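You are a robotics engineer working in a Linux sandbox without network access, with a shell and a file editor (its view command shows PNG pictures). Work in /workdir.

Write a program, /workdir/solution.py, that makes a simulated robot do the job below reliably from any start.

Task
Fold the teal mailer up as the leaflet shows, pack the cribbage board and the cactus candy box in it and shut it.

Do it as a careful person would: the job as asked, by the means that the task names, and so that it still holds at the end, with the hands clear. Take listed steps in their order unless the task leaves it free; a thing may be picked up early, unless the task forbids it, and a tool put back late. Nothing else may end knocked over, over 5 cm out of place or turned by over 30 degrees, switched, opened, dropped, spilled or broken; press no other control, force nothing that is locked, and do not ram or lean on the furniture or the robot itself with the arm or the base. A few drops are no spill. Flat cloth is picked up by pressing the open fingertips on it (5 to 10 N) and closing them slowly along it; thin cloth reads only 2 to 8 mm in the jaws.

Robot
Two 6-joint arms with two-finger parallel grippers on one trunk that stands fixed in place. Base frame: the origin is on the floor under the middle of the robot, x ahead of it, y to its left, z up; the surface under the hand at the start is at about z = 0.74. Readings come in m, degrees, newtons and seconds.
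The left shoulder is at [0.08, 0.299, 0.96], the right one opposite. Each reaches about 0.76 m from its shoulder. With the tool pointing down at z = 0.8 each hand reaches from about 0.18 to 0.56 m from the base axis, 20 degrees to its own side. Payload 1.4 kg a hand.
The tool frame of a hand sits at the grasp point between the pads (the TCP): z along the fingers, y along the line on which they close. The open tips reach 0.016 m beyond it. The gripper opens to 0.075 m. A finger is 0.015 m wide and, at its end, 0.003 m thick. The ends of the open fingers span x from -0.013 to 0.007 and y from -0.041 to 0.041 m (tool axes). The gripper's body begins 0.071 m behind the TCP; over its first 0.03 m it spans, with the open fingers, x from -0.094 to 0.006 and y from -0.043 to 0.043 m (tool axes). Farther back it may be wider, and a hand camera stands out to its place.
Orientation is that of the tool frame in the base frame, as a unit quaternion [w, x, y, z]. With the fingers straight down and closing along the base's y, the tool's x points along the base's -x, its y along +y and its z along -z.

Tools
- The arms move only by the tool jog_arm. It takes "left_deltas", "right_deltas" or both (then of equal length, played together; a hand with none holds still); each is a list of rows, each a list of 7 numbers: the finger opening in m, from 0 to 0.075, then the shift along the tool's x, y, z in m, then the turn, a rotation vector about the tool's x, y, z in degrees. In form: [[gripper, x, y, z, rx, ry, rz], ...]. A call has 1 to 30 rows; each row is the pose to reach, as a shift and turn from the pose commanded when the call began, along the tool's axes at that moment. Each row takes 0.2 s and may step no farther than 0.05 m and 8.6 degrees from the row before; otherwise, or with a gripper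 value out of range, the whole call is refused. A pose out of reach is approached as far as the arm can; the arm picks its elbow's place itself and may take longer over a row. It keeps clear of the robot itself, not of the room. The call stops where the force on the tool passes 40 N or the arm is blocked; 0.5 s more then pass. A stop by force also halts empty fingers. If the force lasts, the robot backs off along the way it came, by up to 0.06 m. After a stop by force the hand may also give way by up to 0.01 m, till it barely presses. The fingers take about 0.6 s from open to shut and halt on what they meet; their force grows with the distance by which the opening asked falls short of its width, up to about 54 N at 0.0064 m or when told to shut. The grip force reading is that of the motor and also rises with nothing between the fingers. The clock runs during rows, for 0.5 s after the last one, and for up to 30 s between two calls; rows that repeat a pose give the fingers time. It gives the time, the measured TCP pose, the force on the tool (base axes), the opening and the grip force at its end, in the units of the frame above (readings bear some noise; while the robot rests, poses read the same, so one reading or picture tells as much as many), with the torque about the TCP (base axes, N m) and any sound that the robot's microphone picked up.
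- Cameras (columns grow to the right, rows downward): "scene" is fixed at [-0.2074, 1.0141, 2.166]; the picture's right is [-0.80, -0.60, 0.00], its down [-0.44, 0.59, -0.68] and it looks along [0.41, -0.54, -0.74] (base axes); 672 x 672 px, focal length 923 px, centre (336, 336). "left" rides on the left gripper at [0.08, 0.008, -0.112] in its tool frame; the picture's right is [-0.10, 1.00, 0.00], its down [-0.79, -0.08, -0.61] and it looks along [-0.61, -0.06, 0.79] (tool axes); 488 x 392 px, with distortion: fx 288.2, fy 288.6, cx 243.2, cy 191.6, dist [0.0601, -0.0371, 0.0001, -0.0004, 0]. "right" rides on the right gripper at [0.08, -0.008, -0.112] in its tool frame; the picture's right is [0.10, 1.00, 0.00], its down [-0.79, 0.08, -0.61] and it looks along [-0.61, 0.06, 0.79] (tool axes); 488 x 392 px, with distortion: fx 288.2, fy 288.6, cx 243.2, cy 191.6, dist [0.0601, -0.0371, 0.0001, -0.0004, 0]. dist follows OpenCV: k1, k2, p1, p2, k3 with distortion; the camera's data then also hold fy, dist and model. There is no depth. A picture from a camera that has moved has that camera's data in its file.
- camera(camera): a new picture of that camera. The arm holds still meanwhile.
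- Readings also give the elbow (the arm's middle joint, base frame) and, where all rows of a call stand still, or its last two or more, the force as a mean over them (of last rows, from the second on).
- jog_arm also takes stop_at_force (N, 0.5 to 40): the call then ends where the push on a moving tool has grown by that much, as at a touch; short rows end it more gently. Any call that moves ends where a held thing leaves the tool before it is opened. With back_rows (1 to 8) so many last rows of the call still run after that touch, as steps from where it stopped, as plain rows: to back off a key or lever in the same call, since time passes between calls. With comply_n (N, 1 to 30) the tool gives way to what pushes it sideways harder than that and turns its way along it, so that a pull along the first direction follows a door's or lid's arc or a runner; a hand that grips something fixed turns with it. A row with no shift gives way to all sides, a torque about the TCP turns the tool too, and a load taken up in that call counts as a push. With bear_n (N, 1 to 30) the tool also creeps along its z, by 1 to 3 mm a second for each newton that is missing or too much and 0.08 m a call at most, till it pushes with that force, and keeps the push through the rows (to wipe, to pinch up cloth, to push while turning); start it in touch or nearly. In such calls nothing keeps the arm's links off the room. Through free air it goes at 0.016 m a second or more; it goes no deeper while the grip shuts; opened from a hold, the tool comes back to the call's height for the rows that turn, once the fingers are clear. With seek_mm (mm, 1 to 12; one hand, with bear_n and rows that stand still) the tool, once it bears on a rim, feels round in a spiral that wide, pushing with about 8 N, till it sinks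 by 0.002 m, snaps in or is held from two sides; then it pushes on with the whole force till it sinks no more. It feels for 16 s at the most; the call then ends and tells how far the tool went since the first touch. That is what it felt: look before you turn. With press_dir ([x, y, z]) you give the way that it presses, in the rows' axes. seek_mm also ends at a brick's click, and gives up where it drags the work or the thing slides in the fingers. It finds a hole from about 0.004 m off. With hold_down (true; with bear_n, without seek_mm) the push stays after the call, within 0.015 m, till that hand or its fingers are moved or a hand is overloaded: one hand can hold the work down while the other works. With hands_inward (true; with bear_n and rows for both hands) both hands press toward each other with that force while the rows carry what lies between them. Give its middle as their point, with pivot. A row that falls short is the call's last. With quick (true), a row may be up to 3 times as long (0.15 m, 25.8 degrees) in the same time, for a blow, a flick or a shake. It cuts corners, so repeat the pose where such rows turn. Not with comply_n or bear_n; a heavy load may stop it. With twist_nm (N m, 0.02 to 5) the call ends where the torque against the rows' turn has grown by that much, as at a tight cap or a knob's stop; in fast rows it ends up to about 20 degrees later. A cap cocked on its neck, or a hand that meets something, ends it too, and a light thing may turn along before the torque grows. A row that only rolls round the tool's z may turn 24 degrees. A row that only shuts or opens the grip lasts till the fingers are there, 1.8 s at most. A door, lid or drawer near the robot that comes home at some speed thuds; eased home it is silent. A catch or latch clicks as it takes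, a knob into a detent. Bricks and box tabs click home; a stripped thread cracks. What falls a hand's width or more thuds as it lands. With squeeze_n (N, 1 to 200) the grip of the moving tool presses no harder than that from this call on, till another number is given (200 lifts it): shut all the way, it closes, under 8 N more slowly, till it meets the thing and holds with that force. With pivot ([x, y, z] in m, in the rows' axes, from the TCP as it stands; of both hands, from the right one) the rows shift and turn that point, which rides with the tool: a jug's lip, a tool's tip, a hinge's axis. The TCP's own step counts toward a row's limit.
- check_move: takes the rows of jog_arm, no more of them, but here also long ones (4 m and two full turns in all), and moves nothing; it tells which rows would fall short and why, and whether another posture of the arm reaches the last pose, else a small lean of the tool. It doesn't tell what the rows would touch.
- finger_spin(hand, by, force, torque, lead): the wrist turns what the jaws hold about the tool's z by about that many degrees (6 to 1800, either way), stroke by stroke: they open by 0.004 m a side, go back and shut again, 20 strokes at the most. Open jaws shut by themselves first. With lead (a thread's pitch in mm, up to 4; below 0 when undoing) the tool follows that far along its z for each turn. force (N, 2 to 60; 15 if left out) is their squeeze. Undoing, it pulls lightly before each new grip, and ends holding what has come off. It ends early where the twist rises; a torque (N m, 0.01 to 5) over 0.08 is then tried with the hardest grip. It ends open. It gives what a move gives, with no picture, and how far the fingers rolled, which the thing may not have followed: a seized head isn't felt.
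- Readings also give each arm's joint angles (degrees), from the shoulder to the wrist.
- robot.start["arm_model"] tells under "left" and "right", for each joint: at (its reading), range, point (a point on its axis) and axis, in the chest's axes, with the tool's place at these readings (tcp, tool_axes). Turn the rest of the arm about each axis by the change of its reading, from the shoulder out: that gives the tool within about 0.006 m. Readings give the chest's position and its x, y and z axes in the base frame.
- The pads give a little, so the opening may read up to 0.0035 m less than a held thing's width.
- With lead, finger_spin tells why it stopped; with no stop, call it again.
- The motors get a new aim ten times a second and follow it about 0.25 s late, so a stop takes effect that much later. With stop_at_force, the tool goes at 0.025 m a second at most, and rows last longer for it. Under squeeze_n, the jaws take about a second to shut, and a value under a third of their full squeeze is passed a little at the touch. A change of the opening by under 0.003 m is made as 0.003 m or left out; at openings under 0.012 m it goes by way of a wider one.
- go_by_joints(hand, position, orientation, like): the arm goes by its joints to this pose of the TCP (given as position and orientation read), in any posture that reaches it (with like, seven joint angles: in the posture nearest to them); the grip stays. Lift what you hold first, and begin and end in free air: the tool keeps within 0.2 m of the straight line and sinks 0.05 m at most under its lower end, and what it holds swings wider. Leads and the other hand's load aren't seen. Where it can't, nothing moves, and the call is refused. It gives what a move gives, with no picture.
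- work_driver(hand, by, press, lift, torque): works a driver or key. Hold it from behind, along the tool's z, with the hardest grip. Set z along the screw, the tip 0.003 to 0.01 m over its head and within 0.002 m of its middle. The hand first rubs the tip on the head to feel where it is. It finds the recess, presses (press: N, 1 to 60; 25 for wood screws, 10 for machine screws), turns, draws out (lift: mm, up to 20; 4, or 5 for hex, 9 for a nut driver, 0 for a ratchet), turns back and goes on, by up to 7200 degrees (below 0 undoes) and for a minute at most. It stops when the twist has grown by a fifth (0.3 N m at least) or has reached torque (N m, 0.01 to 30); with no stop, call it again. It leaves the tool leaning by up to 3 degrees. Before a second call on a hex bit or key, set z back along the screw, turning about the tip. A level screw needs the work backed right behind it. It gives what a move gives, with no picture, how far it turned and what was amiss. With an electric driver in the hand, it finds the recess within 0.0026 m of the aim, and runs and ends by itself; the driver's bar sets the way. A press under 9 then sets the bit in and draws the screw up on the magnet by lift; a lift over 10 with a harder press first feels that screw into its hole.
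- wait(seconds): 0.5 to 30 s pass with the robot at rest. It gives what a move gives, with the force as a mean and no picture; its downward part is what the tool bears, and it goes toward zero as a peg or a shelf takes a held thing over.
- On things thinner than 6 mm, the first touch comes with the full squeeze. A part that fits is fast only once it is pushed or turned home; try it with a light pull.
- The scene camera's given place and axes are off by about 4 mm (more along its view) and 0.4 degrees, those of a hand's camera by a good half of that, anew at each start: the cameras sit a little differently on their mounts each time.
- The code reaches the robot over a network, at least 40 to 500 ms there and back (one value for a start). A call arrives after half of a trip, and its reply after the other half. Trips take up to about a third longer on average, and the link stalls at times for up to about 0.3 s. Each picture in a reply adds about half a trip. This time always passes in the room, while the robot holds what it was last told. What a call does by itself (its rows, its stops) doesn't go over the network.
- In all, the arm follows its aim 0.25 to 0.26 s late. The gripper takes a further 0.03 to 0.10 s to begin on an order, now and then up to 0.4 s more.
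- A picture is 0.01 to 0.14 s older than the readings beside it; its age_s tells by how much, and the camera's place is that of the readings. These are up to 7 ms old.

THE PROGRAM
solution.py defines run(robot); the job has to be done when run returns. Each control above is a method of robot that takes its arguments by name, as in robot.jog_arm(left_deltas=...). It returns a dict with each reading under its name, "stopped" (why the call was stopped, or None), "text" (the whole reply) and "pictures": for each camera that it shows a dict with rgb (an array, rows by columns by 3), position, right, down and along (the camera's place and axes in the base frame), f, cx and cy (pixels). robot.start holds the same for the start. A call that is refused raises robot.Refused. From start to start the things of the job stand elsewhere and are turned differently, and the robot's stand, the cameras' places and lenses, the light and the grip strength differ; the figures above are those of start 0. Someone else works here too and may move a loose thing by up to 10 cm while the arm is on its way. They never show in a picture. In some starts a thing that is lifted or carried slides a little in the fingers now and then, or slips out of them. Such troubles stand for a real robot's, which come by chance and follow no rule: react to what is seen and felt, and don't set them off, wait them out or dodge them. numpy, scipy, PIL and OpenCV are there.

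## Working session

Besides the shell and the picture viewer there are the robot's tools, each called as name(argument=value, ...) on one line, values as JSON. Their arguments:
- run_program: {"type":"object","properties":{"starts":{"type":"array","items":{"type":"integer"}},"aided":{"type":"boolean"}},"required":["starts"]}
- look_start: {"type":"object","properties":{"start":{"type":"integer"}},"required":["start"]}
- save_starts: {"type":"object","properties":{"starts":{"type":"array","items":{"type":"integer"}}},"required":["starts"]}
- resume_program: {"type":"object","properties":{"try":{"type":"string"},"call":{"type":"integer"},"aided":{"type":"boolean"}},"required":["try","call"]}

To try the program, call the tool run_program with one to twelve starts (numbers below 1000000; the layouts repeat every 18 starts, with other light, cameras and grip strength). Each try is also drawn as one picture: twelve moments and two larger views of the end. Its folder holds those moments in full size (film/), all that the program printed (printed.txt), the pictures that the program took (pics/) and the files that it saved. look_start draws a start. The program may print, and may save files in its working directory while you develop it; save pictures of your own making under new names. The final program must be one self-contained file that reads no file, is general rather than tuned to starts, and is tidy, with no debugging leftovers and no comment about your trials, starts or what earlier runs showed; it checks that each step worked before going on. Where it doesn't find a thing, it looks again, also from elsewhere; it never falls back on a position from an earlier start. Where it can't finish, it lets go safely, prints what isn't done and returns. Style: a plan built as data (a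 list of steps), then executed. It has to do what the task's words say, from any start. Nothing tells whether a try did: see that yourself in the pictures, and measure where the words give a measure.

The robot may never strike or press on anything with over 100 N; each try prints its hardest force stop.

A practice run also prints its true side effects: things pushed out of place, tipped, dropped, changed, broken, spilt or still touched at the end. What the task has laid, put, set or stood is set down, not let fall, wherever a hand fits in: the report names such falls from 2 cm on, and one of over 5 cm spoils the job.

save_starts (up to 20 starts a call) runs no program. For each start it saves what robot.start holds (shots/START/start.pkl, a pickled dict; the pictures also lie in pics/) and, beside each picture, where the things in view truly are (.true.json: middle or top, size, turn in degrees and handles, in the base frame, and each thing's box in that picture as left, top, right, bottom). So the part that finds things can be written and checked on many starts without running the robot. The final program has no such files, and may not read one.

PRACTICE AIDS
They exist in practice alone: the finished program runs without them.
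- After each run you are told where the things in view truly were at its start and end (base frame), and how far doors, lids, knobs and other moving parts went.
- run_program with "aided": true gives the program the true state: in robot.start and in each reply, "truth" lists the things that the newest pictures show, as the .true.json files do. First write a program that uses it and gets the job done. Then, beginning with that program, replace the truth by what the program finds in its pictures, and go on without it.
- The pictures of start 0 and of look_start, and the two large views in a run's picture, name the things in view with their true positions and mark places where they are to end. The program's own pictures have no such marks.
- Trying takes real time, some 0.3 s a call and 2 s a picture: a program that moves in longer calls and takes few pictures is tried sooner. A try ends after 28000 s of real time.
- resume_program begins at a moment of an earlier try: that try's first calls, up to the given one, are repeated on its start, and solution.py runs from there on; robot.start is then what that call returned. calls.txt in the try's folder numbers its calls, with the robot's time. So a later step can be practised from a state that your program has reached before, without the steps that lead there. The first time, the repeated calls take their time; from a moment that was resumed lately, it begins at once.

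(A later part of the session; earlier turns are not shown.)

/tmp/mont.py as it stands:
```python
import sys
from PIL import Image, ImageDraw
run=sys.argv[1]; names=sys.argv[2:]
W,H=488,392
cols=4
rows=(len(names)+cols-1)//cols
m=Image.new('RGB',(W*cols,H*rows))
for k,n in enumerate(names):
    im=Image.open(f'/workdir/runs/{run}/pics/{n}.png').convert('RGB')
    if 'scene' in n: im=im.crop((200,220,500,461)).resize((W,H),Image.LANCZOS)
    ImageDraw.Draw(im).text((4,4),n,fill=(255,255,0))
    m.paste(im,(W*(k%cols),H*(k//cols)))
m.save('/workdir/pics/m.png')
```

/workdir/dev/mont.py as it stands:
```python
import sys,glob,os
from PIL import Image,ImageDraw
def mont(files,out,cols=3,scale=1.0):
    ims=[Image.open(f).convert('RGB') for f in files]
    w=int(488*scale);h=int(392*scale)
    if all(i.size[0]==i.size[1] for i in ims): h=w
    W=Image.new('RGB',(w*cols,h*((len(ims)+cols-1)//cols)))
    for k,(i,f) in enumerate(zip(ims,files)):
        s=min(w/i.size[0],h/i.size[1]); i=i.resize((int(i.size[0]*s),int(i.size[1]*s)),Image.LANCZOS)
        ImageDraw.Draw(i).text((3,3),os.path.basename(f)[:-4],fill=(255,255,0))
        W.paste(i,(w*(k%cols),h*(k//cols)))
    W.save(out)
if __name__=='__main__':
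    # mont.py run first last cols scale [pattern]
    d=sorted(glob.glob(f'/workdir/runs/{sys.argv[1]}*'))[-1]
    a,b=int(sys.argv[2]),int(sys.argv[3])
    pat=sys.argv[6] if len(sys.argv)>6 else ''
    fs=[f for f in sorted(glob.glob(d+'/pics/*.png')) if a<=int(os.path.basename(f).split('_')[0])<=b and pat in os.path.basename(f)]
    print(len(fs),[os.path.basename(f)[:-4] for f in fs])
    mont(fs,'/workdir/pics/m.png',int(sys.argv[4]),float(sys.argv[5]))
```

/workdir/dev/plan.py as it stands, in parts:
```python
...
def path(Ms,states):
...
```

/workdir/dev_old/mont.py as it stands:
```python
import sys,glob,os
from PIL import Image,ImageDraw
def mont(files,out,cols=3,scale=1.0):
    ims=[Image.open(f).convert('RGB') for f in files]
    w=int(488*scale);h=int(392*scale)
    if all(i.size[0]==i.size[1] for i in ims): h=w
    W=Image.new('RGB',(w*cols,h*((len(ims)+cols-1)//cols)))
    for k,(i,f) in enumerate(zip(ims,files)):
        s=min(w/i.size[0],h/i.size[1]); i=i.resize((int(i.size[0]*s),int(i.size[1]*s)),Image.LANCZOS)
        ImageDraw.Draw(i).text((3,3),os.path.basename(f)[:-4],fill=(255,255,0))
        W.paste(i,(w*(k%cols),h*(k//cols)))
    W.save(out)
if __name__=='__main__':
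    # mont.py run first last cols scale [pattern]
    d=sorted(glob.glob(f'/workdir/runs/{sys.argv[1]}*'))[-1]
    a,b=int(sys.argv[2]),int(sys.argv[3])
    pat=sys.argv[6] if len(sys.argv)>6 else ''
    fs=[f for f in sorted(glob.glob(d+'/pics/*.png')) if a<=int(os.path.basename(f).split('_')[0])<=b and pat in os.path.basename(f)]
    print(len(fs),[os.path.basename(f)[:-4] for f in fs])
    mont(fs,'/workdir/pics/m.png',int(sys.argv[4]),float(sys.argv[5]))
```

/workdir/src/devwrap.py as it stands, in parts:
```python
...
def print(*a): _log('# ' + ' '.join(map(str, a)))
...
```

View /workdir/pics/m.png

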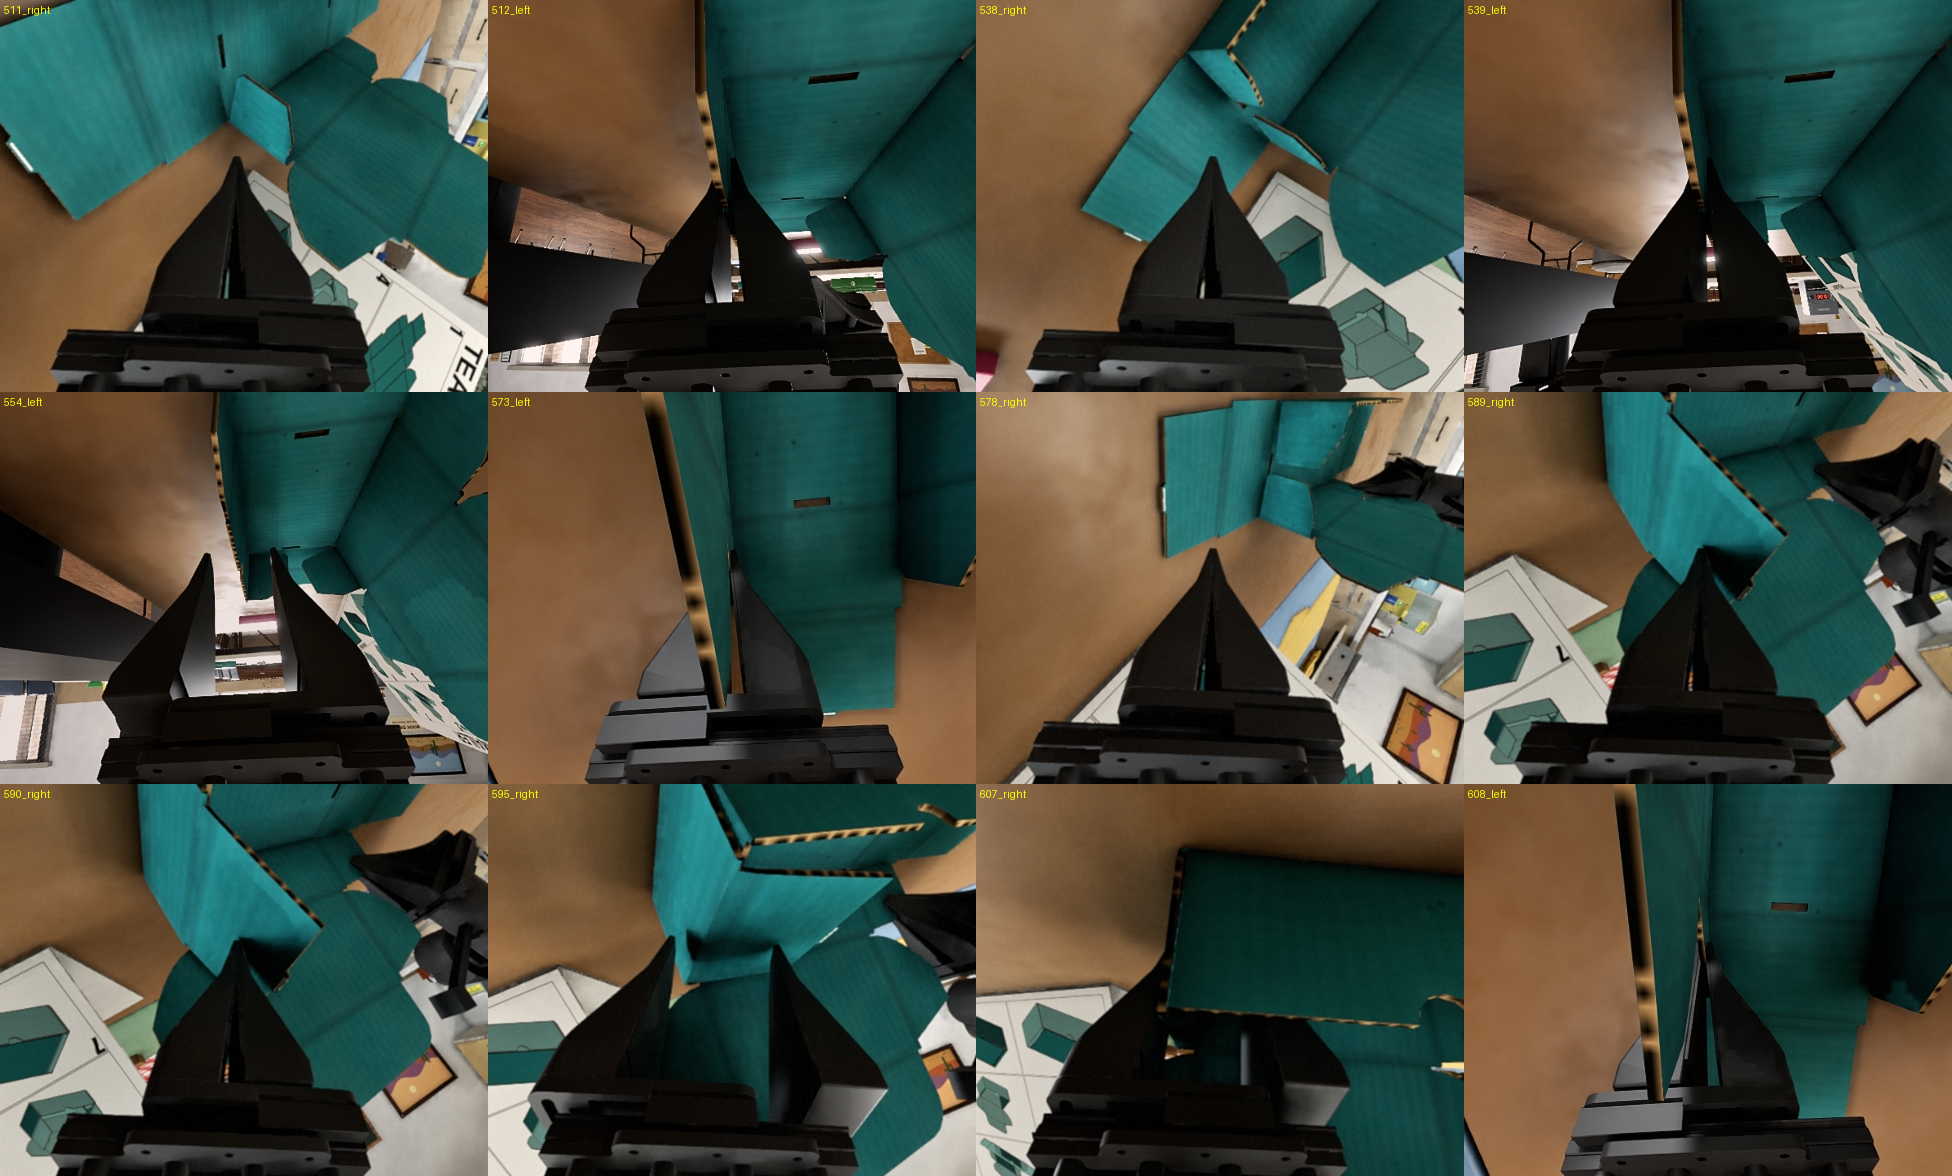

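```bash
cd /workdir; python3 /tmp/mont.py 141_start208 630_right 646_right 649_right 660_right 676_right 692_right 695_right 706_right 738_right 741_right 752_right 770_right
```

```text
(no output)
```

View /workdir/pics/m.png

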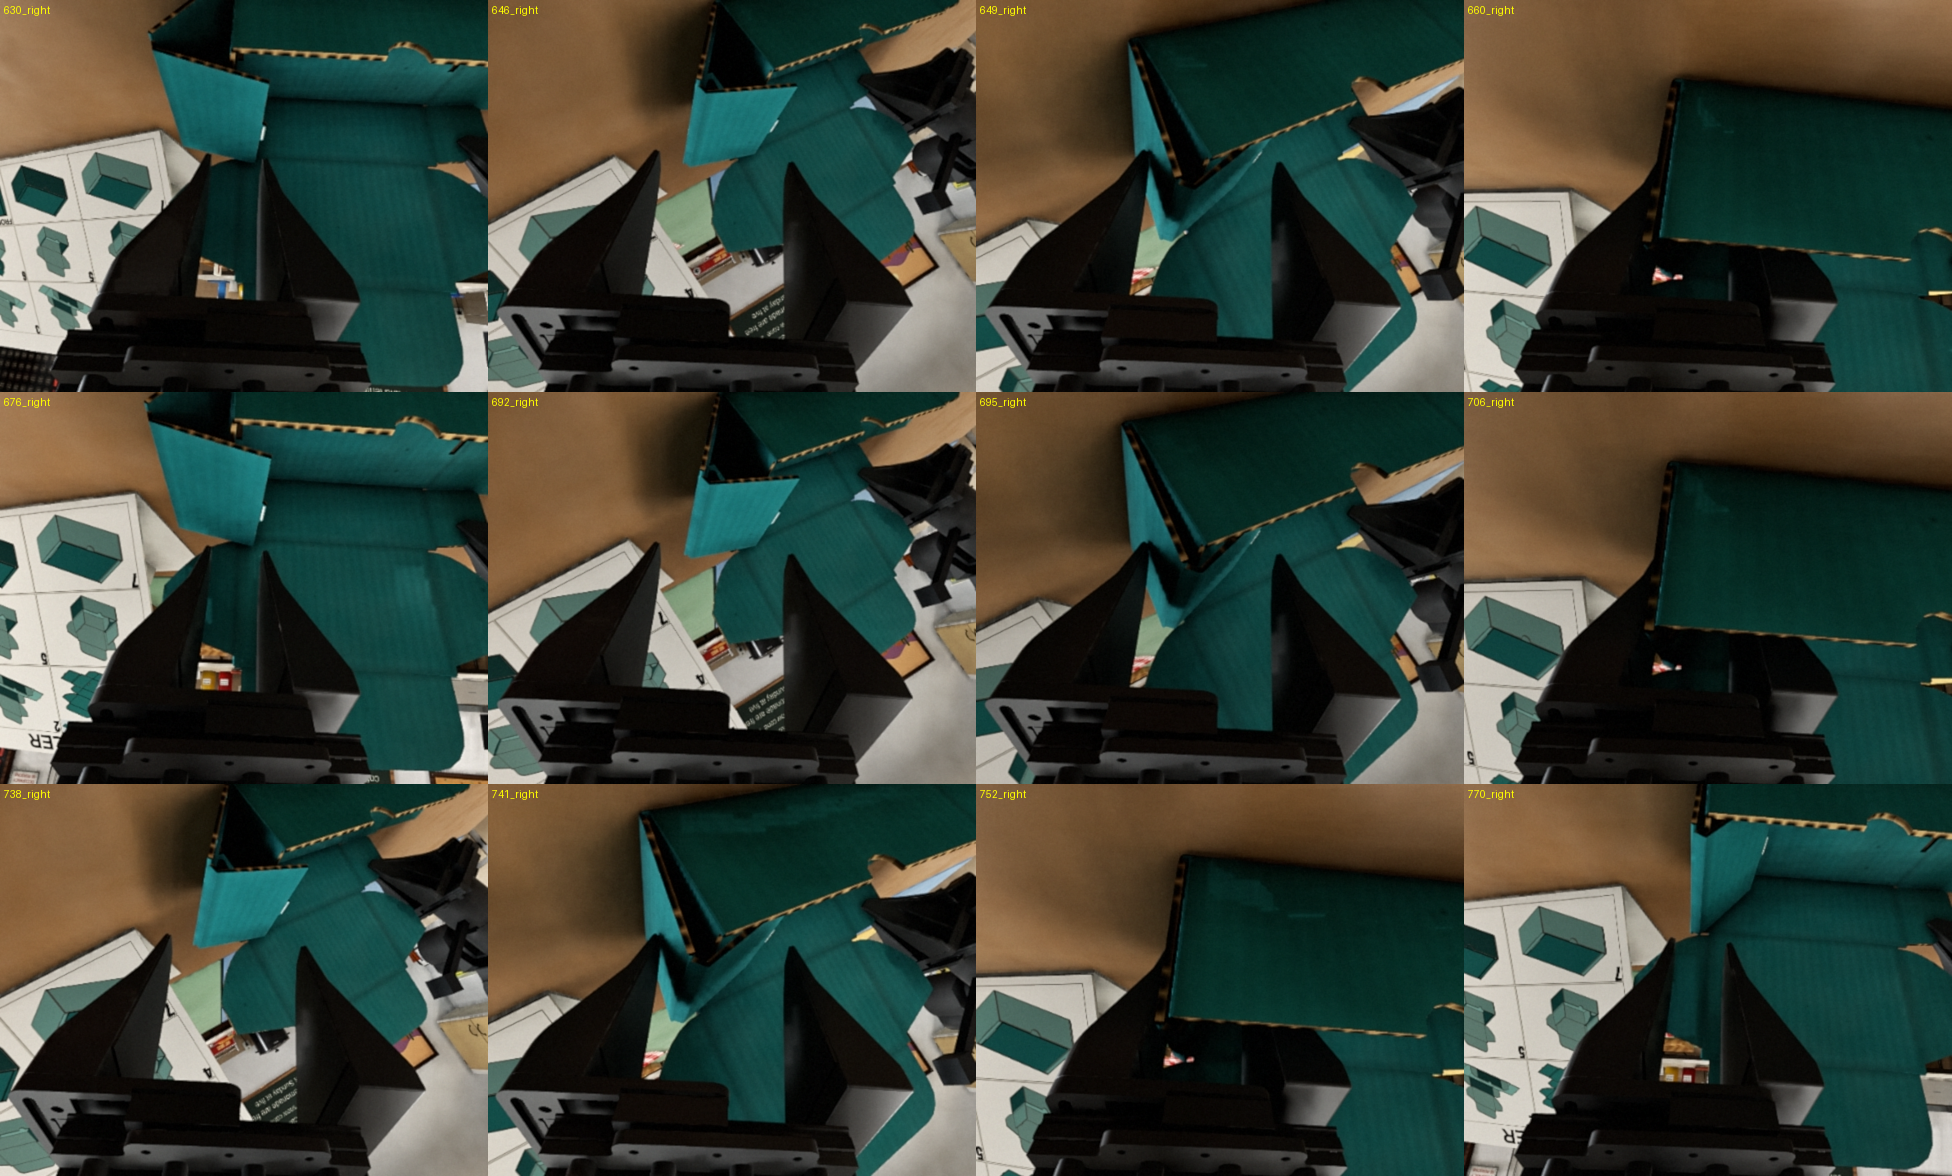

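```bash
cd /workdir; ls src; cat src/build.py; cat src/dev*.py | head -220
```

```text
build.py
devwrap.py
dry.py
ed.py
h_fix.py
h_pinch.py
h_press.py
h_probe.py
h_tab.py
p1.py
p2.py
p3.py
p4.py
p5.py
replay.py
t_mask.py
t_survey.py
import sys
s=''.join(open(f'/workdir/src/p{k}.py').read() for k in(1,2,3,4,5))
if sys.argv[1:]:
    s+=open('/workdir/src/devwrap.py').read()
    if len(sys.argv)>2: s+=f'DEV.update({sys.argv[2]})\n'
    if len(sys.argv)>3: s+=open(sys.argv[3]).read()
compile(s,'solution.py','exec'); open('/workdir/solution.py','w').write(s); print(len(s.splitlines()),'lines')


# ======================================================================================== DEV WRAPPER (never in the final)
import os as _os, pickle as _pk, sys as _sys, glob as _glob, time as _time, traceback as _tb, copy as _copy
np.set_printoptions(precision=1, suppress=True, linewidth=220)
DEV = dict(stop=None, verbose=True, views=True, hook=None)
_S = dict(truth={}, n=0, shown={}, log=None, M=None, nview=0)
_TN = {'front': 'front wall', 'back': 'back wall', 'lid': 'lid', 'flap': 'tuck flap'}
for _s in ('left ', 'right '):
    _TN.update({_s + a: _s + b for a, b in (('front ear', 'front ear'), ('back ear', 'back ear'), ('outer', 'outer wall'),
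                                            ('top', 'wall top'), ('inner', 'inner wall'), ('wing', 'lid wing'))})
_SH = {c: ''.join(w[0] for w in c.split()) if ' ' in c else c[:2] for c in CREASES}
def _f(v, k=0): return '[' + ' '.join(f'{a:.{k}f}' for a in v) + ']'
def _log(t):
    _S['log'].write(t + '\n'); _S['log'].flush()
def _ta(): return {c: _S['truth']['teal mailer ' + n]['now'] for c, n in _TN.items() if 'teal mailer ' + n in _S['truth']}
def _tp(n):
    t = _S['truth'].get(n)
    return None if t is None else np.r_[1000 * np.array(t['centre'][:2]), t['yaw']]
def _state(job):
    t = _tp('teal mailer'); o = 'box' + _f(place_of(job.box))
    if t is not None:
        d = place_of(job.box) - t; d[2] = wrap(2 * d[2]) / 2; o += ' err' + _f(d)
    ta = _ta()
    return o + ' ' + ' '.join(f"{_SH[c]}={a:.0f}" + (f"({ta[c]:.0f})" if c in ta and abs(ta[c] - a) > 2.5 else '') for c, a in job.angles.items() if abs(a) > 2 or abs(ta.get(c, 0)) > 2)
def _caller():
    f = _sys._getframe(2)
    while f.f_code.co_name in ('go', 'play', 'send', 'call', '_send', '_call', 'follow', 'travel', 'look', '_look', 'run', '<genexpr>', '<listcomp>', 'view', '_view', '_inspect', 'inspect', '<lambda>'): f = f.f_back
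    return f'{f.f_code.co_name}:{f.f_lineno}'
_call0, _send0, _view0, _take0, _insp0, _item0, _best0, _fit0 = Job.call, Job.send, Job.view, Job.take_in, Job.inspect, Job.find_item, Job.best_place, Job.fit
def _call(job, tool, **k):
    _S['n'] += 1; t0 = _time.time()
    r = _call0(job, tool, **k)
    if tool == 'check_move':
        _S['tc'] = _S.get('tc', 0) + _time.time() - t0
        if 'every row is in reach' not in r['text']: _log('    CHECK ' + r['text'][:300])
        if not _S.get('ck1'): _S['ck1'] = 1; _log('    CHECK1 ' + str({a: str(b)[:80] for a, b in r.items()})[:600])
        return r
    was = _tp('mailer leaflet')
    for t in r.get('truth', []): _S['truth'][t['name']] = t
    if any(t['name'] == 'mailer leaflet' for t in r.get('truth', [])):
        if was is not None and abs(_tp('mailer leaflet') - was).max() > 1: _log(f"    LEAFLET {_f(_tp('mailer leaflet') - was)} between {_S.get('lf')} and {_S['n']}")
        _S['lf'] = _S['n']
    ex = {a: b for a, b in r.items() if not a.startswith(('left_', 'right_', 'chest')) and a not in ('text', 'time', 'truth', 'pictures') and b and 'joints allow' not in a and 'stops so far' not in a}
    if ex: _log(f"    ! {str(ex)[:260]}")
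    return r
def _send(job, *plans):
    rec = {}
    for hand, rows, learn in plans:
        q = hand.joints(); qs = []
        for pose, _ in [(hand.sent, 0)] + rows: q = hand.arm.solve(pose, q)[0]; qs.append(q)
        rec[hand] = dict(side=hand.side, n=_S['n'], cmd=np.array(qs), q0=hand.joints(), target=hand.target, heading=hand.heading, sag=hand.sag, snag=hand.snag, learn=learn, force=hand.force, grip=bool(hand.grip), load=bool(hand.load), who=_caller())
    try:
        _send0(job, *plans)
        with open('moves.pkl', 'ab') as f:
            for hand, r in rec.items(): _pk.dump(dict(r, q=hand.joints(), n1=_S['n'], F=job.reading[hand.name + '_wrist_force'], T=job.reading[hand.name + '_torque']), f)
    finally:
        o = f"  {_S['n']} {_caller()}"
        for hand, _, _ in plans:
            p = hand.point(hand.contact); e = p - apply(hand.goal(), hand.contact)
            o += f" |{hand.name[0]}{_f(p)} e{_f(e)} F{_f(job.box[:3, :3].T @ job.reading[hand.name + '_wrist_force'])}"
            if rec[hand]['load']: o += f" top{max(p[2, 3] for p, _ in [r for h, rs, _ in plans if h is hand for r in rs]) - TABLE:.0f}"
            if hand.opening > 1 or hand.gap: o += f" g{hand.opening:.1f}/{job.reading[hand.name + '_finger_force']:.0f}"
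            if hand.joint_margin(hand.joints()) < 3: o += ' Q' + _f(np.degrees(hand.joints()))
        t = _tp('teal mailer')
        if t is not None:
            t = np.r_[t, _S['truth']['teal mailer']['tilt']]
            if _S['M'] is None or (abs(t - _S['M']) > 2.5).any(): o += ' M' + _f(t); _S['M'] = t
        ch = {c: a for c, a in _ta().items() if abs(a - _S['shown'].get(c, 0)) > 2.5}; _S['shown'].update(ch)
        _log(o + ' ' + ' '.join(f'{_SH[c]}={a:.0f}' for c, a in ch.items()))
def _view(job, hand=None, reply=None):
    v = _view0(job, hand, reply); v.n = _S['n']; return v
def _dump(job, kind, views, **k):
    if not DEV['views']: return
    _S['nview'] += 1; vs = []
    for v in views:
        v = _copy.copy(v); v.rgb = np.uint8(v.rgb); v.hand = v.hand and v.hand.side; vs.append(v.__dict__)
    _os.makedirs('looks', exist_ok=True)
    with open(f"looks/{_S['n']:03d}_{kind}.pkl", 'wb') as f: _pk.dump(dict(job=_pack(job), views=vs, truth=dict(_S['truth']), **k), f)
def _fit(job, views, est):
    r = _fit0(job, views, est); _S['fit'] = r[1:]; _S.setdefault('fits', []).append(r); return r
def _take(job, *views):
    before = [h.point() for h in job.hands.values()]
    if len(views) == 1: _dump(job, 'look', views)
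    ok = _take0(job, *views)
    d = ' '.join(h.name[0] + _f(h.point() - b) for h, b in zip(job.hands.values(), before) if any(v.hand is h for v in views))
    _log(f"  {_S['n']} LOOK {''.join(v.hand.name[0] if v.hand else 's' for v in views)} {'' if ok else 'BAD '}{_S['fit'][0]:.0f}/{_S['fit'][1]:.0f} {d} {_state(job)}")
    return ok
def _inspect(job, hands, *outs):
    _S['fits'] = []; seen = []
    def v(job, hand=None, reply=None):
        seen.append(_view(job, hand, reply))
        if len(seen) == len(hands): _dump(job, 'inspect', seen, outcomes=outs)
        return seen[-1]
    Job.view = v
    try: _insp0(job, hands, *outs)
    finally:
        Job.view = _view
        _log('    inspect ' + ' | '.join(' '.join(f'{_SH[c]}{b[0]:.0f}>{r[0].angles[c]:.0f}' for c, b in o.items()) + f' {r[1]:.0f}/{r[2]:.0f}' for o, r in zip(outs, _S['fits'])))
def _item(job, item, views, floor=TABLE):
    _dump(job, 'item' + item.name[1], views[-12:], name=item.name, floor=floor)
    ok = _item0(job, item, views, floor); t = _tp('cribbage board' if 'board' in item.name else 'cactus candy box')
    o = f"  {_S['n']} ITEM {item.name[:5]} {len(views)}v " + (_f(item.place) if ok else 'NOT FOUND')
    if t is not None:
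        d = (item.place if ok else 0) - t; d[2] = wrap(2 * d[2]) / 2; o += ' err' + _f(d)
    _log(o); return ok
def _best(job, usual, stages, supports=()):
    p = _best0(job, usual, stages, supports)
    if _caller().split(':')[0] != 'pinch_place': _log(f'    place {_f(p)} usual {usual} strain {job.strain(lying(*p), stages):.2f}')
    return p
Job.call, Job.send, Job.view, Job.take_in, Job.inspect, Job.find_item, Job.best_place, Job.fit = _call, _send, _view, _take, _inspect, _item, _best, _fit
_release0 = release
def release(job, stages, *a):
    if not (job.left.grip or job.right.grip): _log(f'    free strain {job.strain(job.box, stages):.2f}')
    _release0(job, stages, *a)
def _pack(job):
    h = {s: {k: (tuple(v) if k == 'grip' and v else (v[0].name, v[1]) if k == 'load' and v else v) for k, v in hand.__dict__.items() if k not in ('job', 'arm')} for s, hand in job.hands.items()}
    return _copy.deepcopy(dict(hands=h, arms={s: hand.arm.__dict__ for s, hand in job.hands.items()}, est=job.estimate.__dict__, room=job.room.__dict__, done=job.done, n=_S['n'], truth=_S['truth'],
                items={n: {k: v for k, v in i.__dict__.items() if k != 'colour'} for n, i in job.items.items()},
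                reading={k: v for k, v in job.reading.items() if k not in ('pictures', 'arm_model', 'truth')}))
def _unpack(d, robot):
    class R: start = _pk.load(open('/workdir/shots/0/start.pkl', 'rb'))
    job = Job(R); job.robot = robot; job.reading = d['reading']; job.done = d['done']
    job.estimate.__dict__.update(d['est']); job.room.__dict__.update(d['room'])
    for n, i in d['items'].items(): job.items[n].__dict__.update(i)
    for s, h in d['hands'].items():
        hand = job.hands[s]; hand.__dict__.update(h); hand.arm.__dict__.update(d['arms'][s])
        if hand.grip: hand.grip = Grip(*hand.grip)
        if hand.load: hand.load = job.items[hand.load[0]], hand.load[1]
    _S['n'] = d['n']; _S['truth'] = d['truth']
    return job
def _key(r): return np.r_[r['time'], r['left_joint angles'], r['right_joint angles']]
class _Stop(BaseException): pass
def ckpt(job, name):
    _os.makedirs('/workdir/ck2', exist_ok=True)
    with open(f"/workdir/ck2/{job.reading['time']:08.1f}_{_os.getpid()}_{int(_time.time())}.pkl", 'wb') as f: _pk.dump(_pack(job), f)
    _log(f"== {name} | call {_S['n']} t={job.reading['time']:.0f} real={_time.time() - _S['t0']:.0f} cpu={_time.process_time():.0f} chk={_S.get('tc', 0):.0f} | {_state(job)}")
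def _wrap(step):
    def action(job):
        ckpt(job, step.name)
        if DEV['stop'] and DEV['stop'] in step.name: raise _Stop
        try: step.action(job)
        except Trouble as t:
            _log(f'  TROUBLE {t}')
            _S['troubles'] = _S.get('troubles', 0) + 1
            if _S['troubles'] >= DEV.get('halt', 99): raise _Stop
            raise
    return step._replace(action=action)
PLAN = [_wrap(s) for s in PLAN]
_print = print
def print(*a): _log('# ' + ' '.join(map(str, a)))
def run(robot):
    _S['log'] = open('log.txt', 'w'); _S['t0'] = _time.time()
    if robot.start['time'] > 1:
        t = robot.start['time']; fs = [f for f in _glob.glob('/workdir/ck2/*.pkl') if abs(float(_os.path.basename(f).split('_')[0]) - t) < 3]
        ds = [_pk.load(open(f, 'rb')) for f in sorted(fs, key=_os.path.getmtime)]
        d = min(ds, key=lambda d: abs(_key(d['reading']) - _key(robot.start)).sum())
        _log(f"resumed at {d['n']} mismatch {abs(_key(d['reading']) - _key(robot.start)).sum():.1f}"); job = _unpack(d, robot)
    else:
        job = Job(robot)
        for t in robot.start.get('truth', []): _S['truth'][t['name']] = t
    try:
        if DEV['hook']: DEV['hook'](job); ckpt(job, 'hook done')
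        else:
            left = work(job); attempt(clear_hands, job); ckpt(job, 'END')
            _print('not done: ' + left[0].name if left else 'DONE')
    except _Stop: _print('stopped')
    except Exception: _log(_tb.format_exc()); _print(_tb.format_exc()[-600:])
    _print(_state(job))
```

```bash
cd /workdir; W=170 ./lg 142_start208 440 551; sed -n 520,560p runs/141_start208/calls.txt | tr '\n' ';'
```

```text
440 rest |r[283 -95 191] e[1 0 1] F[0 0 0] 
== roll the right side wall over | call 440 t=527 real=477 cpu=70 chk=63 | box[383 -27 -90] err[-4 3 0] fr=88 ba=62 rfe=94 rbe=93
  place [372 50 -91] usual (380, 50, -88) strain 0.00
442 carry |l[-39 -51 0] e[-3 5 -1] F[-1 -1 0] g2.2/51 
444 carry |l[-116 -68 0] e[-2 -3 -1] F[0 -1 0] g2.2/51 M[366 44 -93 0] 
445 LOOK l 66/96 l[-2 7 -1] box[364 48 -92] err[-2 4 1] fr=89 ba=63 rfe=94 
447 let_go |l[-39 -51 0] e[-1 -2 0] F[0 -1 -1] g2.2/51 
449 let_go |l[-39 -50 0] e[-1 -2 0] F[-1 -1 -1] g30.2/0 fr=84
451 let_go |l[-76 -49 59] e[0 0 0] F[1 0 0] g30.2/0 
452 LOOK l 112/137 l[0 -1 0] box[365 48 -92] err[-2 4 1] fr=83 ba=63 rfe=96 
454 rest |l[-257 -93 154] e[2 -2 1] F[0 1 -1] g30.2/0 
456 take_hold |l[-142 94 84] e[0 -1 -1] F[-1 2 0] g30.2/0 
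457 LOOK l 102/108 l[-3 1 -2] box[365 46 -92] err[-2 2 1] fr=83 ba=63 rfe=95 
459 take_hold |l[-134 88 73] e[0 0 0] F[0 2 0] g30.2/0 
461 take_hold |l[-110 66 37] e[-1 1 1] F[0 2 0] g30.2/0 
463 take_hold |l[-109 65 36] e[0 0 0] F[1 2 0] g30.2/0 
465 take_hold |l[-108 63 37] e[1 -2 1] F[1 -1 0] g2.2/51 ba=68
  place [405 55 -102] usual (380, 50, -88) strain 0.00
467 carry |l[-40 49 1] e[0 -2 1] F[0 0 0] g2.2/51 
469 carry |l[-41 90 1] e[0 -7 1] F[0 -1 2] g2.2/51 M[403 47 -98 0] ba=88 lbe=-4
470 LOOK l 62/66 l[-1 7 0] box[405 50 -97] err[2 3 1] fr=83 ba=89 lbe=0(-4) rfe=95 
472 station |l[-43 47 -1] e[-2 -6 -1] F[1 -2 3] g2.2/51 
474 raise_flat_side |r[248 2 61] e[0 -2 -2] F[1 0 0] 
475 LOOK r 171/224 r[2 10 0] box[400 51 -98] err[-5 3 1] fr=84 ba=87 lbe=0(-4) rfe=95 
477 raise_flat_side |l[-43 56 11] e[-1 -1 5] F[0 -2 1] g2.2/51 |r[237 4 22] e[1 0 0] F[0 0 1] M[415 46 -96 7] lo=3
479 raise_flat_side |r[194 3 6] e[-1 -1 0] F[1 0 -1] 
481 raise_flat_side |l[-43 57 -1] e[-1 0 -1] F[0 2 5] g2.2/51 M[415 45 -96 1] ro=11 rt=6 ri=6
483 lean_back_wall |l[-44 56 -1] e[-2 -1 -1] F[0 -2 5] g2.2/52 ba=84
485 raise_flat_side |r[79 -5 106] e[1 -1 -1] F[1 0 -1] M[407 53 -102 1] lbe=0 
487 LOOK r 132/171 r[6 -1 -1] box[404 56 -100] err[-3 3 2] fr=85 ba=83 lbe=-3 rfe=95 ro=92 rt=9(6) ri=6 rw=2
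489 raise_flat_side |r[73 -13 102] e[3 -2 -3] F[2 1 0] g49.7/0 M[399 61 -108 1] lbe=6 rt=10 ri=9
491 raise_flat_side |r[51 -10 71] e[4 1 -1] F[3 -1 3] g49.9/0 rfe=101 rbe=102 rt=79
492 LOOK r 109/173 r[5 20 1] box[395 64 -107] err[-4 2 2] fr=92(83) ba=83 lbe=4 lw=-4(1) rfe=93(101) rbe=91(102) ro=92 rt=62(79) ri=34(10) rw=2
494 roll_side |r[41 -7 57] e[0 8 5] F[1 1 2] g49.9/0 rbe=98 rt=89 ri=18
496 roll_side |r[40 -5 35] e[1 3 2] F[2 0 2] g49.9/1 rfe=97 ri=41
498 roll_side |r[40 -3 22] e[1 0 2] F[1 -1 1] g49.9/0 ri=50
500 lean_back_wall |l[-43 58 -1] e[-5 -1 -1] F[0 1 4] g2.2/51 ba=91 rbe=93
502 roll_side |r[74 -1 20] e[1 2 0] F[-2 0 0] g33.1/1 M[399 64 -109 0] rfe=94 ri=64
503 LOOK r BAD 26/56 r[0 0 0] box[395 64 -107] err[-4 0 2] fr=92(84) ba=90 lbe=4 lw=-4(1) rfe=93 rt=85(90) ri=68(64) rw=2
505 LOOK rls 156/211 l[-3 -5 1] r[-3 7 0] box[395 66 -108] err[-4 2 1] fr=84 ba=89 li=3(-1) lbe=5 lw=2 rfe=93 ro=86(90) rt=85(90) ri=68(64) rw=2
  ! {'stopped': 'stopped in row 4 (right hand): the held thing left the tool; the commanded pose is now the measured one', 'stopped in row 4 (right hand)': 'the held thin
509 roll_side |r[83 -1 21] e[1 2 1] F[0 0 1] g17.5/8 rt=75 ri=95
  ! {'stopped': 'stopped in row 4 (right hand): the held thing left the tool; the commanded pose is now the measured one', 'stopped in row 4 (right hand)': 'the held thin
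513 rock_side |r[85 -1 21] e[1 2 1] F[-1 1 1] g11.5/3 rt=69 ri=108
  ! {'stopped': 'stopped in row 4 (right hand): the held thing left the tool; the commanded pose is now the measured one', 'stopped in row 4 (right hand)': 'the held thin
517 rock_side |r[86 -1 21] e[2 2 1] F[0 2 0] g9.4/2 
  ! {'heard': 'click'}
519 rock_side |r[87 -7 3] e[2 -4 -3] F[1 0 9] g9.4/3 fr=88 rt=81 ri=99
521 rock_side |r[86 -5 6] e[2 -2 0] F[3 0 1] g9.4/4 
523 rock_side |r[91 -4 6] e[6 -1 1] F[2 0 2] g26.3/0 
525 rock_side |r[83 -27 115] e[-1 -3 0] F[0 0 0] g26.5/0 
526 LOOK r 113/136 r[2 2 0] box[395 66 -108] err[-4 1 1] fr=87 ba=89(91) li=4(-1) lbe=4(7) lw=2 rbe=90(93) rt=88(81) ri=91(98)
528 rest |r[390 18 188] e[0 1 -3] F[-1 1 0] g26.5/0 
== press the right tab home | call 528 t=619 real=567 cpu=82 chk=76 | box[395 66 -108] err[-4 1 1] fr=87 ba=89(91) li=4(-1) lbe=4(7) lw=2 rbe=90(93) rt=88(81) ri=91(98)
530 press_tab |r[81 -1 105] e[1 -1 0] F[0 -1 -1] 
531 LOOK r 107/121 r[1 -3 0] box[395 66 -108] err[-4 1 1] fr=87 ba=89 li=3(-0) lbe=5 lw=2 rbe=90(93) rt=88(81) ri=91(98) rw=2
533 press_tab |r[80 0 80] e[0 0 0] F[0 1 0] 
535 press_tab |r[79 0 69] e[-1 0 1] F[0 0 0] 
537 press_tab |r[79 -3 63] e[-1 -2 -5] F[-2 0 14] rt=91 ri=89
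539 press_tab |r[79 0 109] e[-1 0 -1] F[0 -1 -1] 
540 LOOK r 111/123 r[0 0 -1] box[395 66 -108] err[-4 1 1] fr=87 ba=89 li=3(-0) lbe=4 lw=2 rbe=90(93) rt=88(91) ri=91(88) rw=2
542 press_tab |r[79 0 83] e[-1 0 3] F[0 -1 1] 
544 press_tab |r[80 0 68] e[0 0 0] F[0 0 0] 
546 press_tab |r[80 -3 61] e[0 -3 -7] F[-3 0 18] 
548 press_tab |r[80 0 109] e[0 0 -1] F[-2 0 -1] 
549 LOOK r 111/123 r[0 0 0] box[395 66 -108] err[-4 1 1] fr=87 ba=89 li=3(-0) lbe=4(7) lw=2 rbe=90(93) rt=88(92) ri=91(88)
551 rest |r[389 17 191] e[-1 -1 0] F[-1 1 0] 
== fold the left back ear in | call 551 t=646 real=595 cpu=84 chk=80 | box[395 66 -108] err[-4 1 1] fr=87 ba=89 li=3(-0) lbe=4 lw=2 rbe=90(93) rt=88(92) ri=91(88)
520 613.7 s jog_arm;521 613.8 s check_move;522 614.9 s jog_arm;523 615.0 s check_move;524 616.7 s jog_arm;525 618.9 s check_move;526 619.8 s jog_arm;527 619.9 s check_move;528 621.6 s jog_arm;529 621.8 s camera;530 622.2 s check_move;531 623.3 s jog_arm;532 623.5 s check_move;533 626.4 s jog_arm;534 626.5 s camera;535 626.9 s check_move;536 628.4 s jog_arm;537 628.5 s check_move;538 630.4 s jog_arm;539 630.5 s check_move;540 632.0 s jog_arm;541 632.1 s check_move;542 633.4 s jog_arm;543 633.6 s check_move;544 637.5 s jog_arm;545 637.6 s camera;546 638.6 s camera;547 639.2 s check_move;548 641.5 s jog_arm;549 641.6 s check_move;550 643.7 s jog_arm;551 643.8 s camera;552 645.2 s check_move;553 646.7 s jog_arm;554 646.8 s check_move;555 648.1 s jog_arm;556 648.2 s check_move;557 649.5 s jog_arm;558 649.8 s check_move;559 651.3 s jog_arm;560 651.4 s check_move;
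```

```bash
cd /workdir; cat > /tmp/mapc.py <<'E'
import sys,glob,os
run=sys.argv[1]
cams=[int(l.split()[0]) for l in open(f'/workdir/runs/{run}/calls.txt') if 'camera' in l]
pics=sorted((os.path.basename(f)[:-4] for f in glob.glob(f'/workdir/runs/{run}/pics/*.png')),key=lambda n:int(n.split('_')[0]))
pics=[p for p in pics if not p.startswith('000')]
print(len(cams),len(pics))
print(' '.join(f'{p}={c}' for p,c in zip(pics,cams) if int(sys.argv[2])<=int(p.split('_')[0])<=int(sys.argv[3])))
E
python3 /tmp/mapc.py 141_start208 540 700; sed -n 596,612p runs/141_start208/calls.txt; cat src/h_fix.py; ls -t ck2 | head -50 | tr '\n' ' '
```

```text
144 144
540_scene=497 547_left=504 554_left=511 559_left=516 573_left=529 578_right=534 589_right=545 590_right=546 595_right=551 607_right=562 608_left=563 609_scene=564 630_right=585 631_left=586 632_scene=587 639_left=594 646_right=601 649_right=604 660_right=615 676_right=630 677_left=631 678_scene=632 685_left=639 692_right=646 695_right=649
596 690.6 s jog_arm
597 690.8 s check_move
598 692.0 s jog_arm
599 692.2 s check_move
600 694.7 s jog_arm
601 694.8 s camera
602 695.3 s check_move
603 698.5 s jog_arm
604 698.7 s camera
605 700.1 s check_move
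606 702.2 s jog_arm
607 702.4 s check_move
608 703.6 s jog_arm
609 703.8 s check_move
610 705.1 s jog_arm
611 705.2 s check_move
612 706.7 s jog_arm
_unpack0 = _unpack
def _unpack(d, robot):
    job = _unpack0(d, robot)
    for n in ('left', 'right'):
        if n + ' side' in job.done and n + ' top' not in job.estimate.fixed:
            for c, a in {n + ' outer': 90, n + ' top': 85, n + ' inner': 94, n + ' front ear': 90, n + ' back ear': 90, 'front': 89, 'back': 89}.items(): job.estimate.fix(c, a)
    return job
_unpack1 = _unpack
def _unpack(d, robot):
    job = _unpack1(d, robot)
    for s, h in d['hands'].items():
        if 'snag' not in h: job.hands[s].snag, job.hands[s].sag = h['sag'], np.zeros(6)
    return job
000735.6_22341_1798382965.pkl 000705.0_22341_1798382934.pkl 000645.6_22345_1798382921.pkl 000618.6_22345_1798382893.pkl 000580.3_22341_1798382809.pkl 000527.2_22345_1798382803.pkl 000539.3_22341_1798382758.pkl 000488.1_22345_1798382755.pkl 000480.7_22341_1798382702.pkl 000434.1_22345_1798382699.pkl 000435.7_22341_1798382666.pkl 000390.7_22345_1798382663.pkl 000372.0_22341_1798382616.pkl 000328.4_22345_1798382609.pkl 000327.1_22341_1798382578.pkl 000285.4_22345_1798382569.pkl 000304.5_22341_1798382558.pkl 000264.5_22345_1798382550.pkl 000281.6_22341_1798382539.pkl 000243.9_22345_1798382533.pkl 000259.0_22341_1798382519.pkl 000221.9_22345_1798382513.pkl 000236.6_22341_1798382501.pkl 000201.8_22345_1798382497.pkl 000211.0_22341_1798382483.pkl 000178.7_22345_1798382479.pkl 000175.6_22341_1798382459.pkl 000146.3_22345_1798382456.pkl 000153.8_22341_1798382443.pkl 000123.3_22345_1798382438.pkl 000128.3_22341_1798382425.pkl 000094.6_22345_1798382409.pkl 000092.2_22341_1798382400.pkl 000074.8_22341_1798382385.pkl 000066.4_22345_1798382374.pkl 000048.5_22341_1798382362.pkl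 000042.4_22345_1798382358.pkl 000019.1_22345_1798382344.pkl 000020.2_22341_1798382343.pkl 000000.0_22341_1798382326.pkl 000000.0_22345_1798382326.pkl 000826.6_21622_1798379772.pkl 000794.0_21622_1798379738.pkl 000732.9_21622_1798379667.pkl 001539.8_21337_1798378956.pkl 001465.0_21337_1798378911.pkl 001369.0_21312_1798378859.pkl 001384.0_21337_1798378845.pkl 001303.7_21312_1798378817.pkl 001125.1_21333_1798378757.pkl 
```

```bash
cd /workdir; grep -n "class Estimate" -A 150 src/p2.py
```

```text
185:class Estimate:
186-    """Kalman filter on the arms' errors, the mailer's place, its creases and the scene camera's error.
187-
188-    An arm's error is: joint offsets, a twist at the hand, a twist at the shoulder, and a twist that fades as it moves.
189-    """
190-    ARMS = {-1: slice(0, 24), 1: slice(24, 48)}
191-    BOX, ANGLES, SCENE = slice(48, 54), slice(54, 70), slice(70, 76)
192-    PLAY = np.r_[1, 1, 1, rad([.2] * 3)]
193-
194-    def __init__(self):
195-        arm = np.r_[rad([1.5, 2, 2, 3, 3, 3]), 3, 3, 3, rad([.4, .4, 1]), 12, 12, 12, rad([.3, .7, .3]), self.PLAY]
196-        self.state = np.zeros(76)
197-        self.state[50] = TABLE
198-        self.fixed = self.unsure = ()
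199-        self.calibrated = {None}
200-        self.cov = np.diag(np.r_[arm, arm, 5, 5, 2, rad([.1, .1, 1] + [.2] * 16), 3, 3, 6, rad([.3] * 3)] ** 2)
201-
202-    def copy(self):
203-        return deepcopy(self)
204-
205-    @property
206-    def box(self):
207-        values = self.state[self.BOX]
208-        return frame(rot(values[5] * Z) @ rot([*values[3:5], 0]), values[:3])
209-
210-    @property
211-    def angles(self):
212-        return dict(zip(CREASES, np.degrees(self.state[self.ANGLES])))
213-
214-    def expect(self, crease, angle, doubt):
215-        """Sets a crease's angle. With a wide doubt, the crease counts as unsure till the step ends."""
216-        self.unsure += (crease,) * (doubt > 20)
217-        index = self.ANGLES.start + CREASES.index(crease)
218-        self.cov[index], self.cov[:, index] = 0, 0
219-        self.state[index], self.cov[index, index] = rad(angle), rad(doubt) ** 2
220-
221-    def fix(self, crease, angle):
222-        """Notes that a crease is locked."""
223-        self.expect(crease, angle, 1)
224-        self.fixed += (crease,)
225-
226-    def move_box(self, mm, degrees, place=None):
227-        """Allows for an unseen slide of the mailer, to `place` if that is given."""
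228-        if place is not None:
229-            self.state[[48, 49, 53]] = *place[:2], rad(place[2])
230-        self.cov[[48, 49, 53], [48, 49, 53]] += mm ** 2, mm ** 2, rad(degrees) ** 2
231-
232-    def shaken(self):
233-        """A copy that allows for the small slides and bends which any touch may bring."""
234-        other, up = self.copy(), [crease for crease, angle in self.angles.items() if angle > 20]
235-        other.move_box(3, 1.5)
236-        doubts = [.2 if crease in self.fixed else 6 if crease in up else 3 * any(rides_on(crease, wall) for wall in up)
237-                  for crease in CREASES]
238-        other.cov[self.ANGLES, self.ANGLES] += np.diag(rad(doubts) ** 2)
239-        return other
240-
241-    def move_arm(self, side, travel):
242-        kept = .98 * np.exp(-travel / rad(60))
243-        part = slice(self.ARMS[side].start + 18, self.ARMS[side].stop)
244-        self.state[part] *= kept
245-        self.cov[part] *= kept
246-        self.cov[:, part] *= kept
247-        self.cov[part, part] += np.diag(self.PLAY ** 2 * (1 - kept ** 2))
248-
249-    def fingertips(self, hand, q):
250-        error = self.state[self.ARMS[hand.side]]
251-        shoulder = shift(hand.arm.points[0])
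252-        return (shoulder @ twist(error[12:18]) @ inv(shoulder) @ hand.arm.forward(q + error[:6])
253-                @ twist(error[6:12] + error[18:]))
254-
255-    def camera(self, view):
256-        if view.hand is None:
257-            return view.mount @ twist(self.state[self.SCENE])
258-        return self.fingertips(view.hand, view.joints) @ view.mount
259-
260-    def camera_jacobian(self, view):
261-        jacobian, back = np.zeros((6, len(self.state))), inv(self.camera(view))
262-        part = self.SCENE if view.hand is None else self.ARMS[view.hand.side]
263-        for index in range(part.start, part.stop):
264-            self.state[index] += 1e-5
265-            step = back @ self.camera(view)
266-            self.state[index] -= 1e-5
267-            jacobian[:, index] = np.r_[step[:3, 3], step[2, 1], step[0, 2], step[1, 0]] / 1e-5
268-        return jacobian
269-
270-    def outline(self, view):
271-        """Where teal should end in a picture: pixels, their outward normals, and how those move with the state."""
272-        camera, box, angles = self.camera(view), self.box, self.angles
273-        eye, owner, crease = camera[:3, 3], OUTLINE[:, 0].astype(int), OUTLINE[:, 5] > 0
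274-        frames = np.array([box @ panel_frame(angles, name) for name in PANELS])
275-        axes, origins = frames[owner, :3, :3], frames[owner, :3, 3]
276-        facing = np.sign(((eye - origins) * axes[..., 2]).sum(1) - CARD / 2)
277-        points = np.einsum('kij,kj->ki', axes, np.c_[OUTLINE[:, 1:3], CARD / 2 * (1 + facing * ~crease)]) + origins
278-        outward = np.einsum('kij,kj->ki', axes[..., :2], OUTLINE[:, 3:5])
279-        across = unit(np.cross(np.cross(axes[..., 2], outward), points - eye))
280-        across *= np.sign((across * outward).sum(1, keepdims=True))
281-        points += across * CARD / 2 * crease[:, None]
282-        local, side = apply(inv(camera), points), across @ camera[:3, :3]
283-        pixels, normals = view.pixels(local), unit(side[:, :2])
284-        gradient = across * view.focal[0] / np.maximum(local[:, 2:] * norm(side[:, :2], axis=1, keepdims=True), 1)
285-
286-        rays = points + 3 * across / norm(gradient, axis=1, keepdims=True) - eye
287-        behind = np.full(len(points), np.inf)
288-        for k, panel in enumerate(PANELS.values()):
289-            start, ways = apply(inv(frames[k]), eye), rays @ frames[k, :3, :3]
290-            for face in (0, CARD):
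291-                t = (face - start[2]) / (ways[:, 2] + 1e-9)
292-                hits = (t > 0) & (owner != k) & (outside(panel, start + t[:, None] * ways) < 0)
293-                behind[hits] = np.minimum(behind, (t - 1) * norm(rays, axis=1))[hits]
294-        cut_shows = (-CARD * facing * (gradient * axes[..., 2]).sum(1) > 1.5) & ~crease
295-        usable = np.isinf(behind) | cut_shows & (behind > 4)
296-        usable &= (local[:, 2] > 30) & (abs((unit(points - eye) * axes[..., 2]).sum(1)) > .15)
297-        usable &= ((pixels > 6) & (pixels < view.size - 7)).all(1)
298-        usable[usable] = ~view.hidden[tuple(np.round(pixels[usable]).astype(int).T[::-1])]
299-
300-        points, gradient = points[usable], gradient[usable]
301-        wrench = np.c_[gradient @ camera[:3, :3], np.cross(points - eye, gradient) @ camera[:3, :3]]
302-        jacobian = -wrench @ self.camera_jacobian(view)
303-        jacobian[:, self.BOX] = np.c_[gradient, np.cross(points - box[:3, 3], gradient) @ box[:3, :3]]
304-        for k, name in enumerate(CREASES):
305-            pivot, axis = apply(frames[k + 1], PANELS[name].pivot), frames[k + 1, :3, :3] @ PANELS[name].axis
306-            jacobian[:, self.ANGLES.start + k] = RIDES[owner[usable], k] * (np.cross(points - pivot, gradient) @ axis)
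307-        return pixels[usable], normals[usable], jacobian
308-
309-    def fitted(self, view, random):
310-        """The estimate after a picture, with the numbers of outline points that were found and that were due."""
311-        new, info, root = self.copy(), np.linalg.inv(self.cov), np.linalg.cholesky(self.cov)
312-        for cap in (50, 25, 10, 4, 2.5, 2):
313-            pixels, normals, jacobian = new.outline(view)
314-            if len(pixels) < 10:
315-                return self, 0, len(pixels)
316-            spread = norm(jacobian @ root, axis=1)
317-            if cap > 10 and 6 * spread.max() < cap:
318-                continue
319-            offsets = teal_edges(view, pixels, normals, np.clip(3.5 * spread, 2, cap))
320-            if (offsets.min(1) < 500).sum() < 10:
321-                return self, 0, len(pixels)
322-            home, step, tolerance = self.state - new.state, np.zeros(len(info)), max(cap / 15, .8)
323-            if cap >= 10:
324-                step = home + root @ consensus(jacobian @ root, offsets - (jacobian @ home)[:, None], tolerance, random)
325-            for slack in (2, 1.4, 1):
326-                nearest = abs(offsets - (jacobian @ step)[:, None]).argmin(1)
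327-                chosen = offsets[np.arange(len(offsets)), nearest]
328-                misses = chosen - jacobian @ step
329-                weights = (abs(misses) < 20) / (1 + (misses / slack / tolerance) ** 2) ** 2 / max(1, tolerance) ** 2
330-                normal = info + jacobian.T @ (jacobian * weights[:, None])
331-                step = np.linalg.solve(normal, jacobian.T @ (weights * chosen) + info @ home)
332-            new.state += step
333-        cov = np.linalg.inv(normal)
334-        new.cov = (cov + cov.T) / 2
335-        return new, int((abs(misses) < 1.2).sum()), len(pixels)
```

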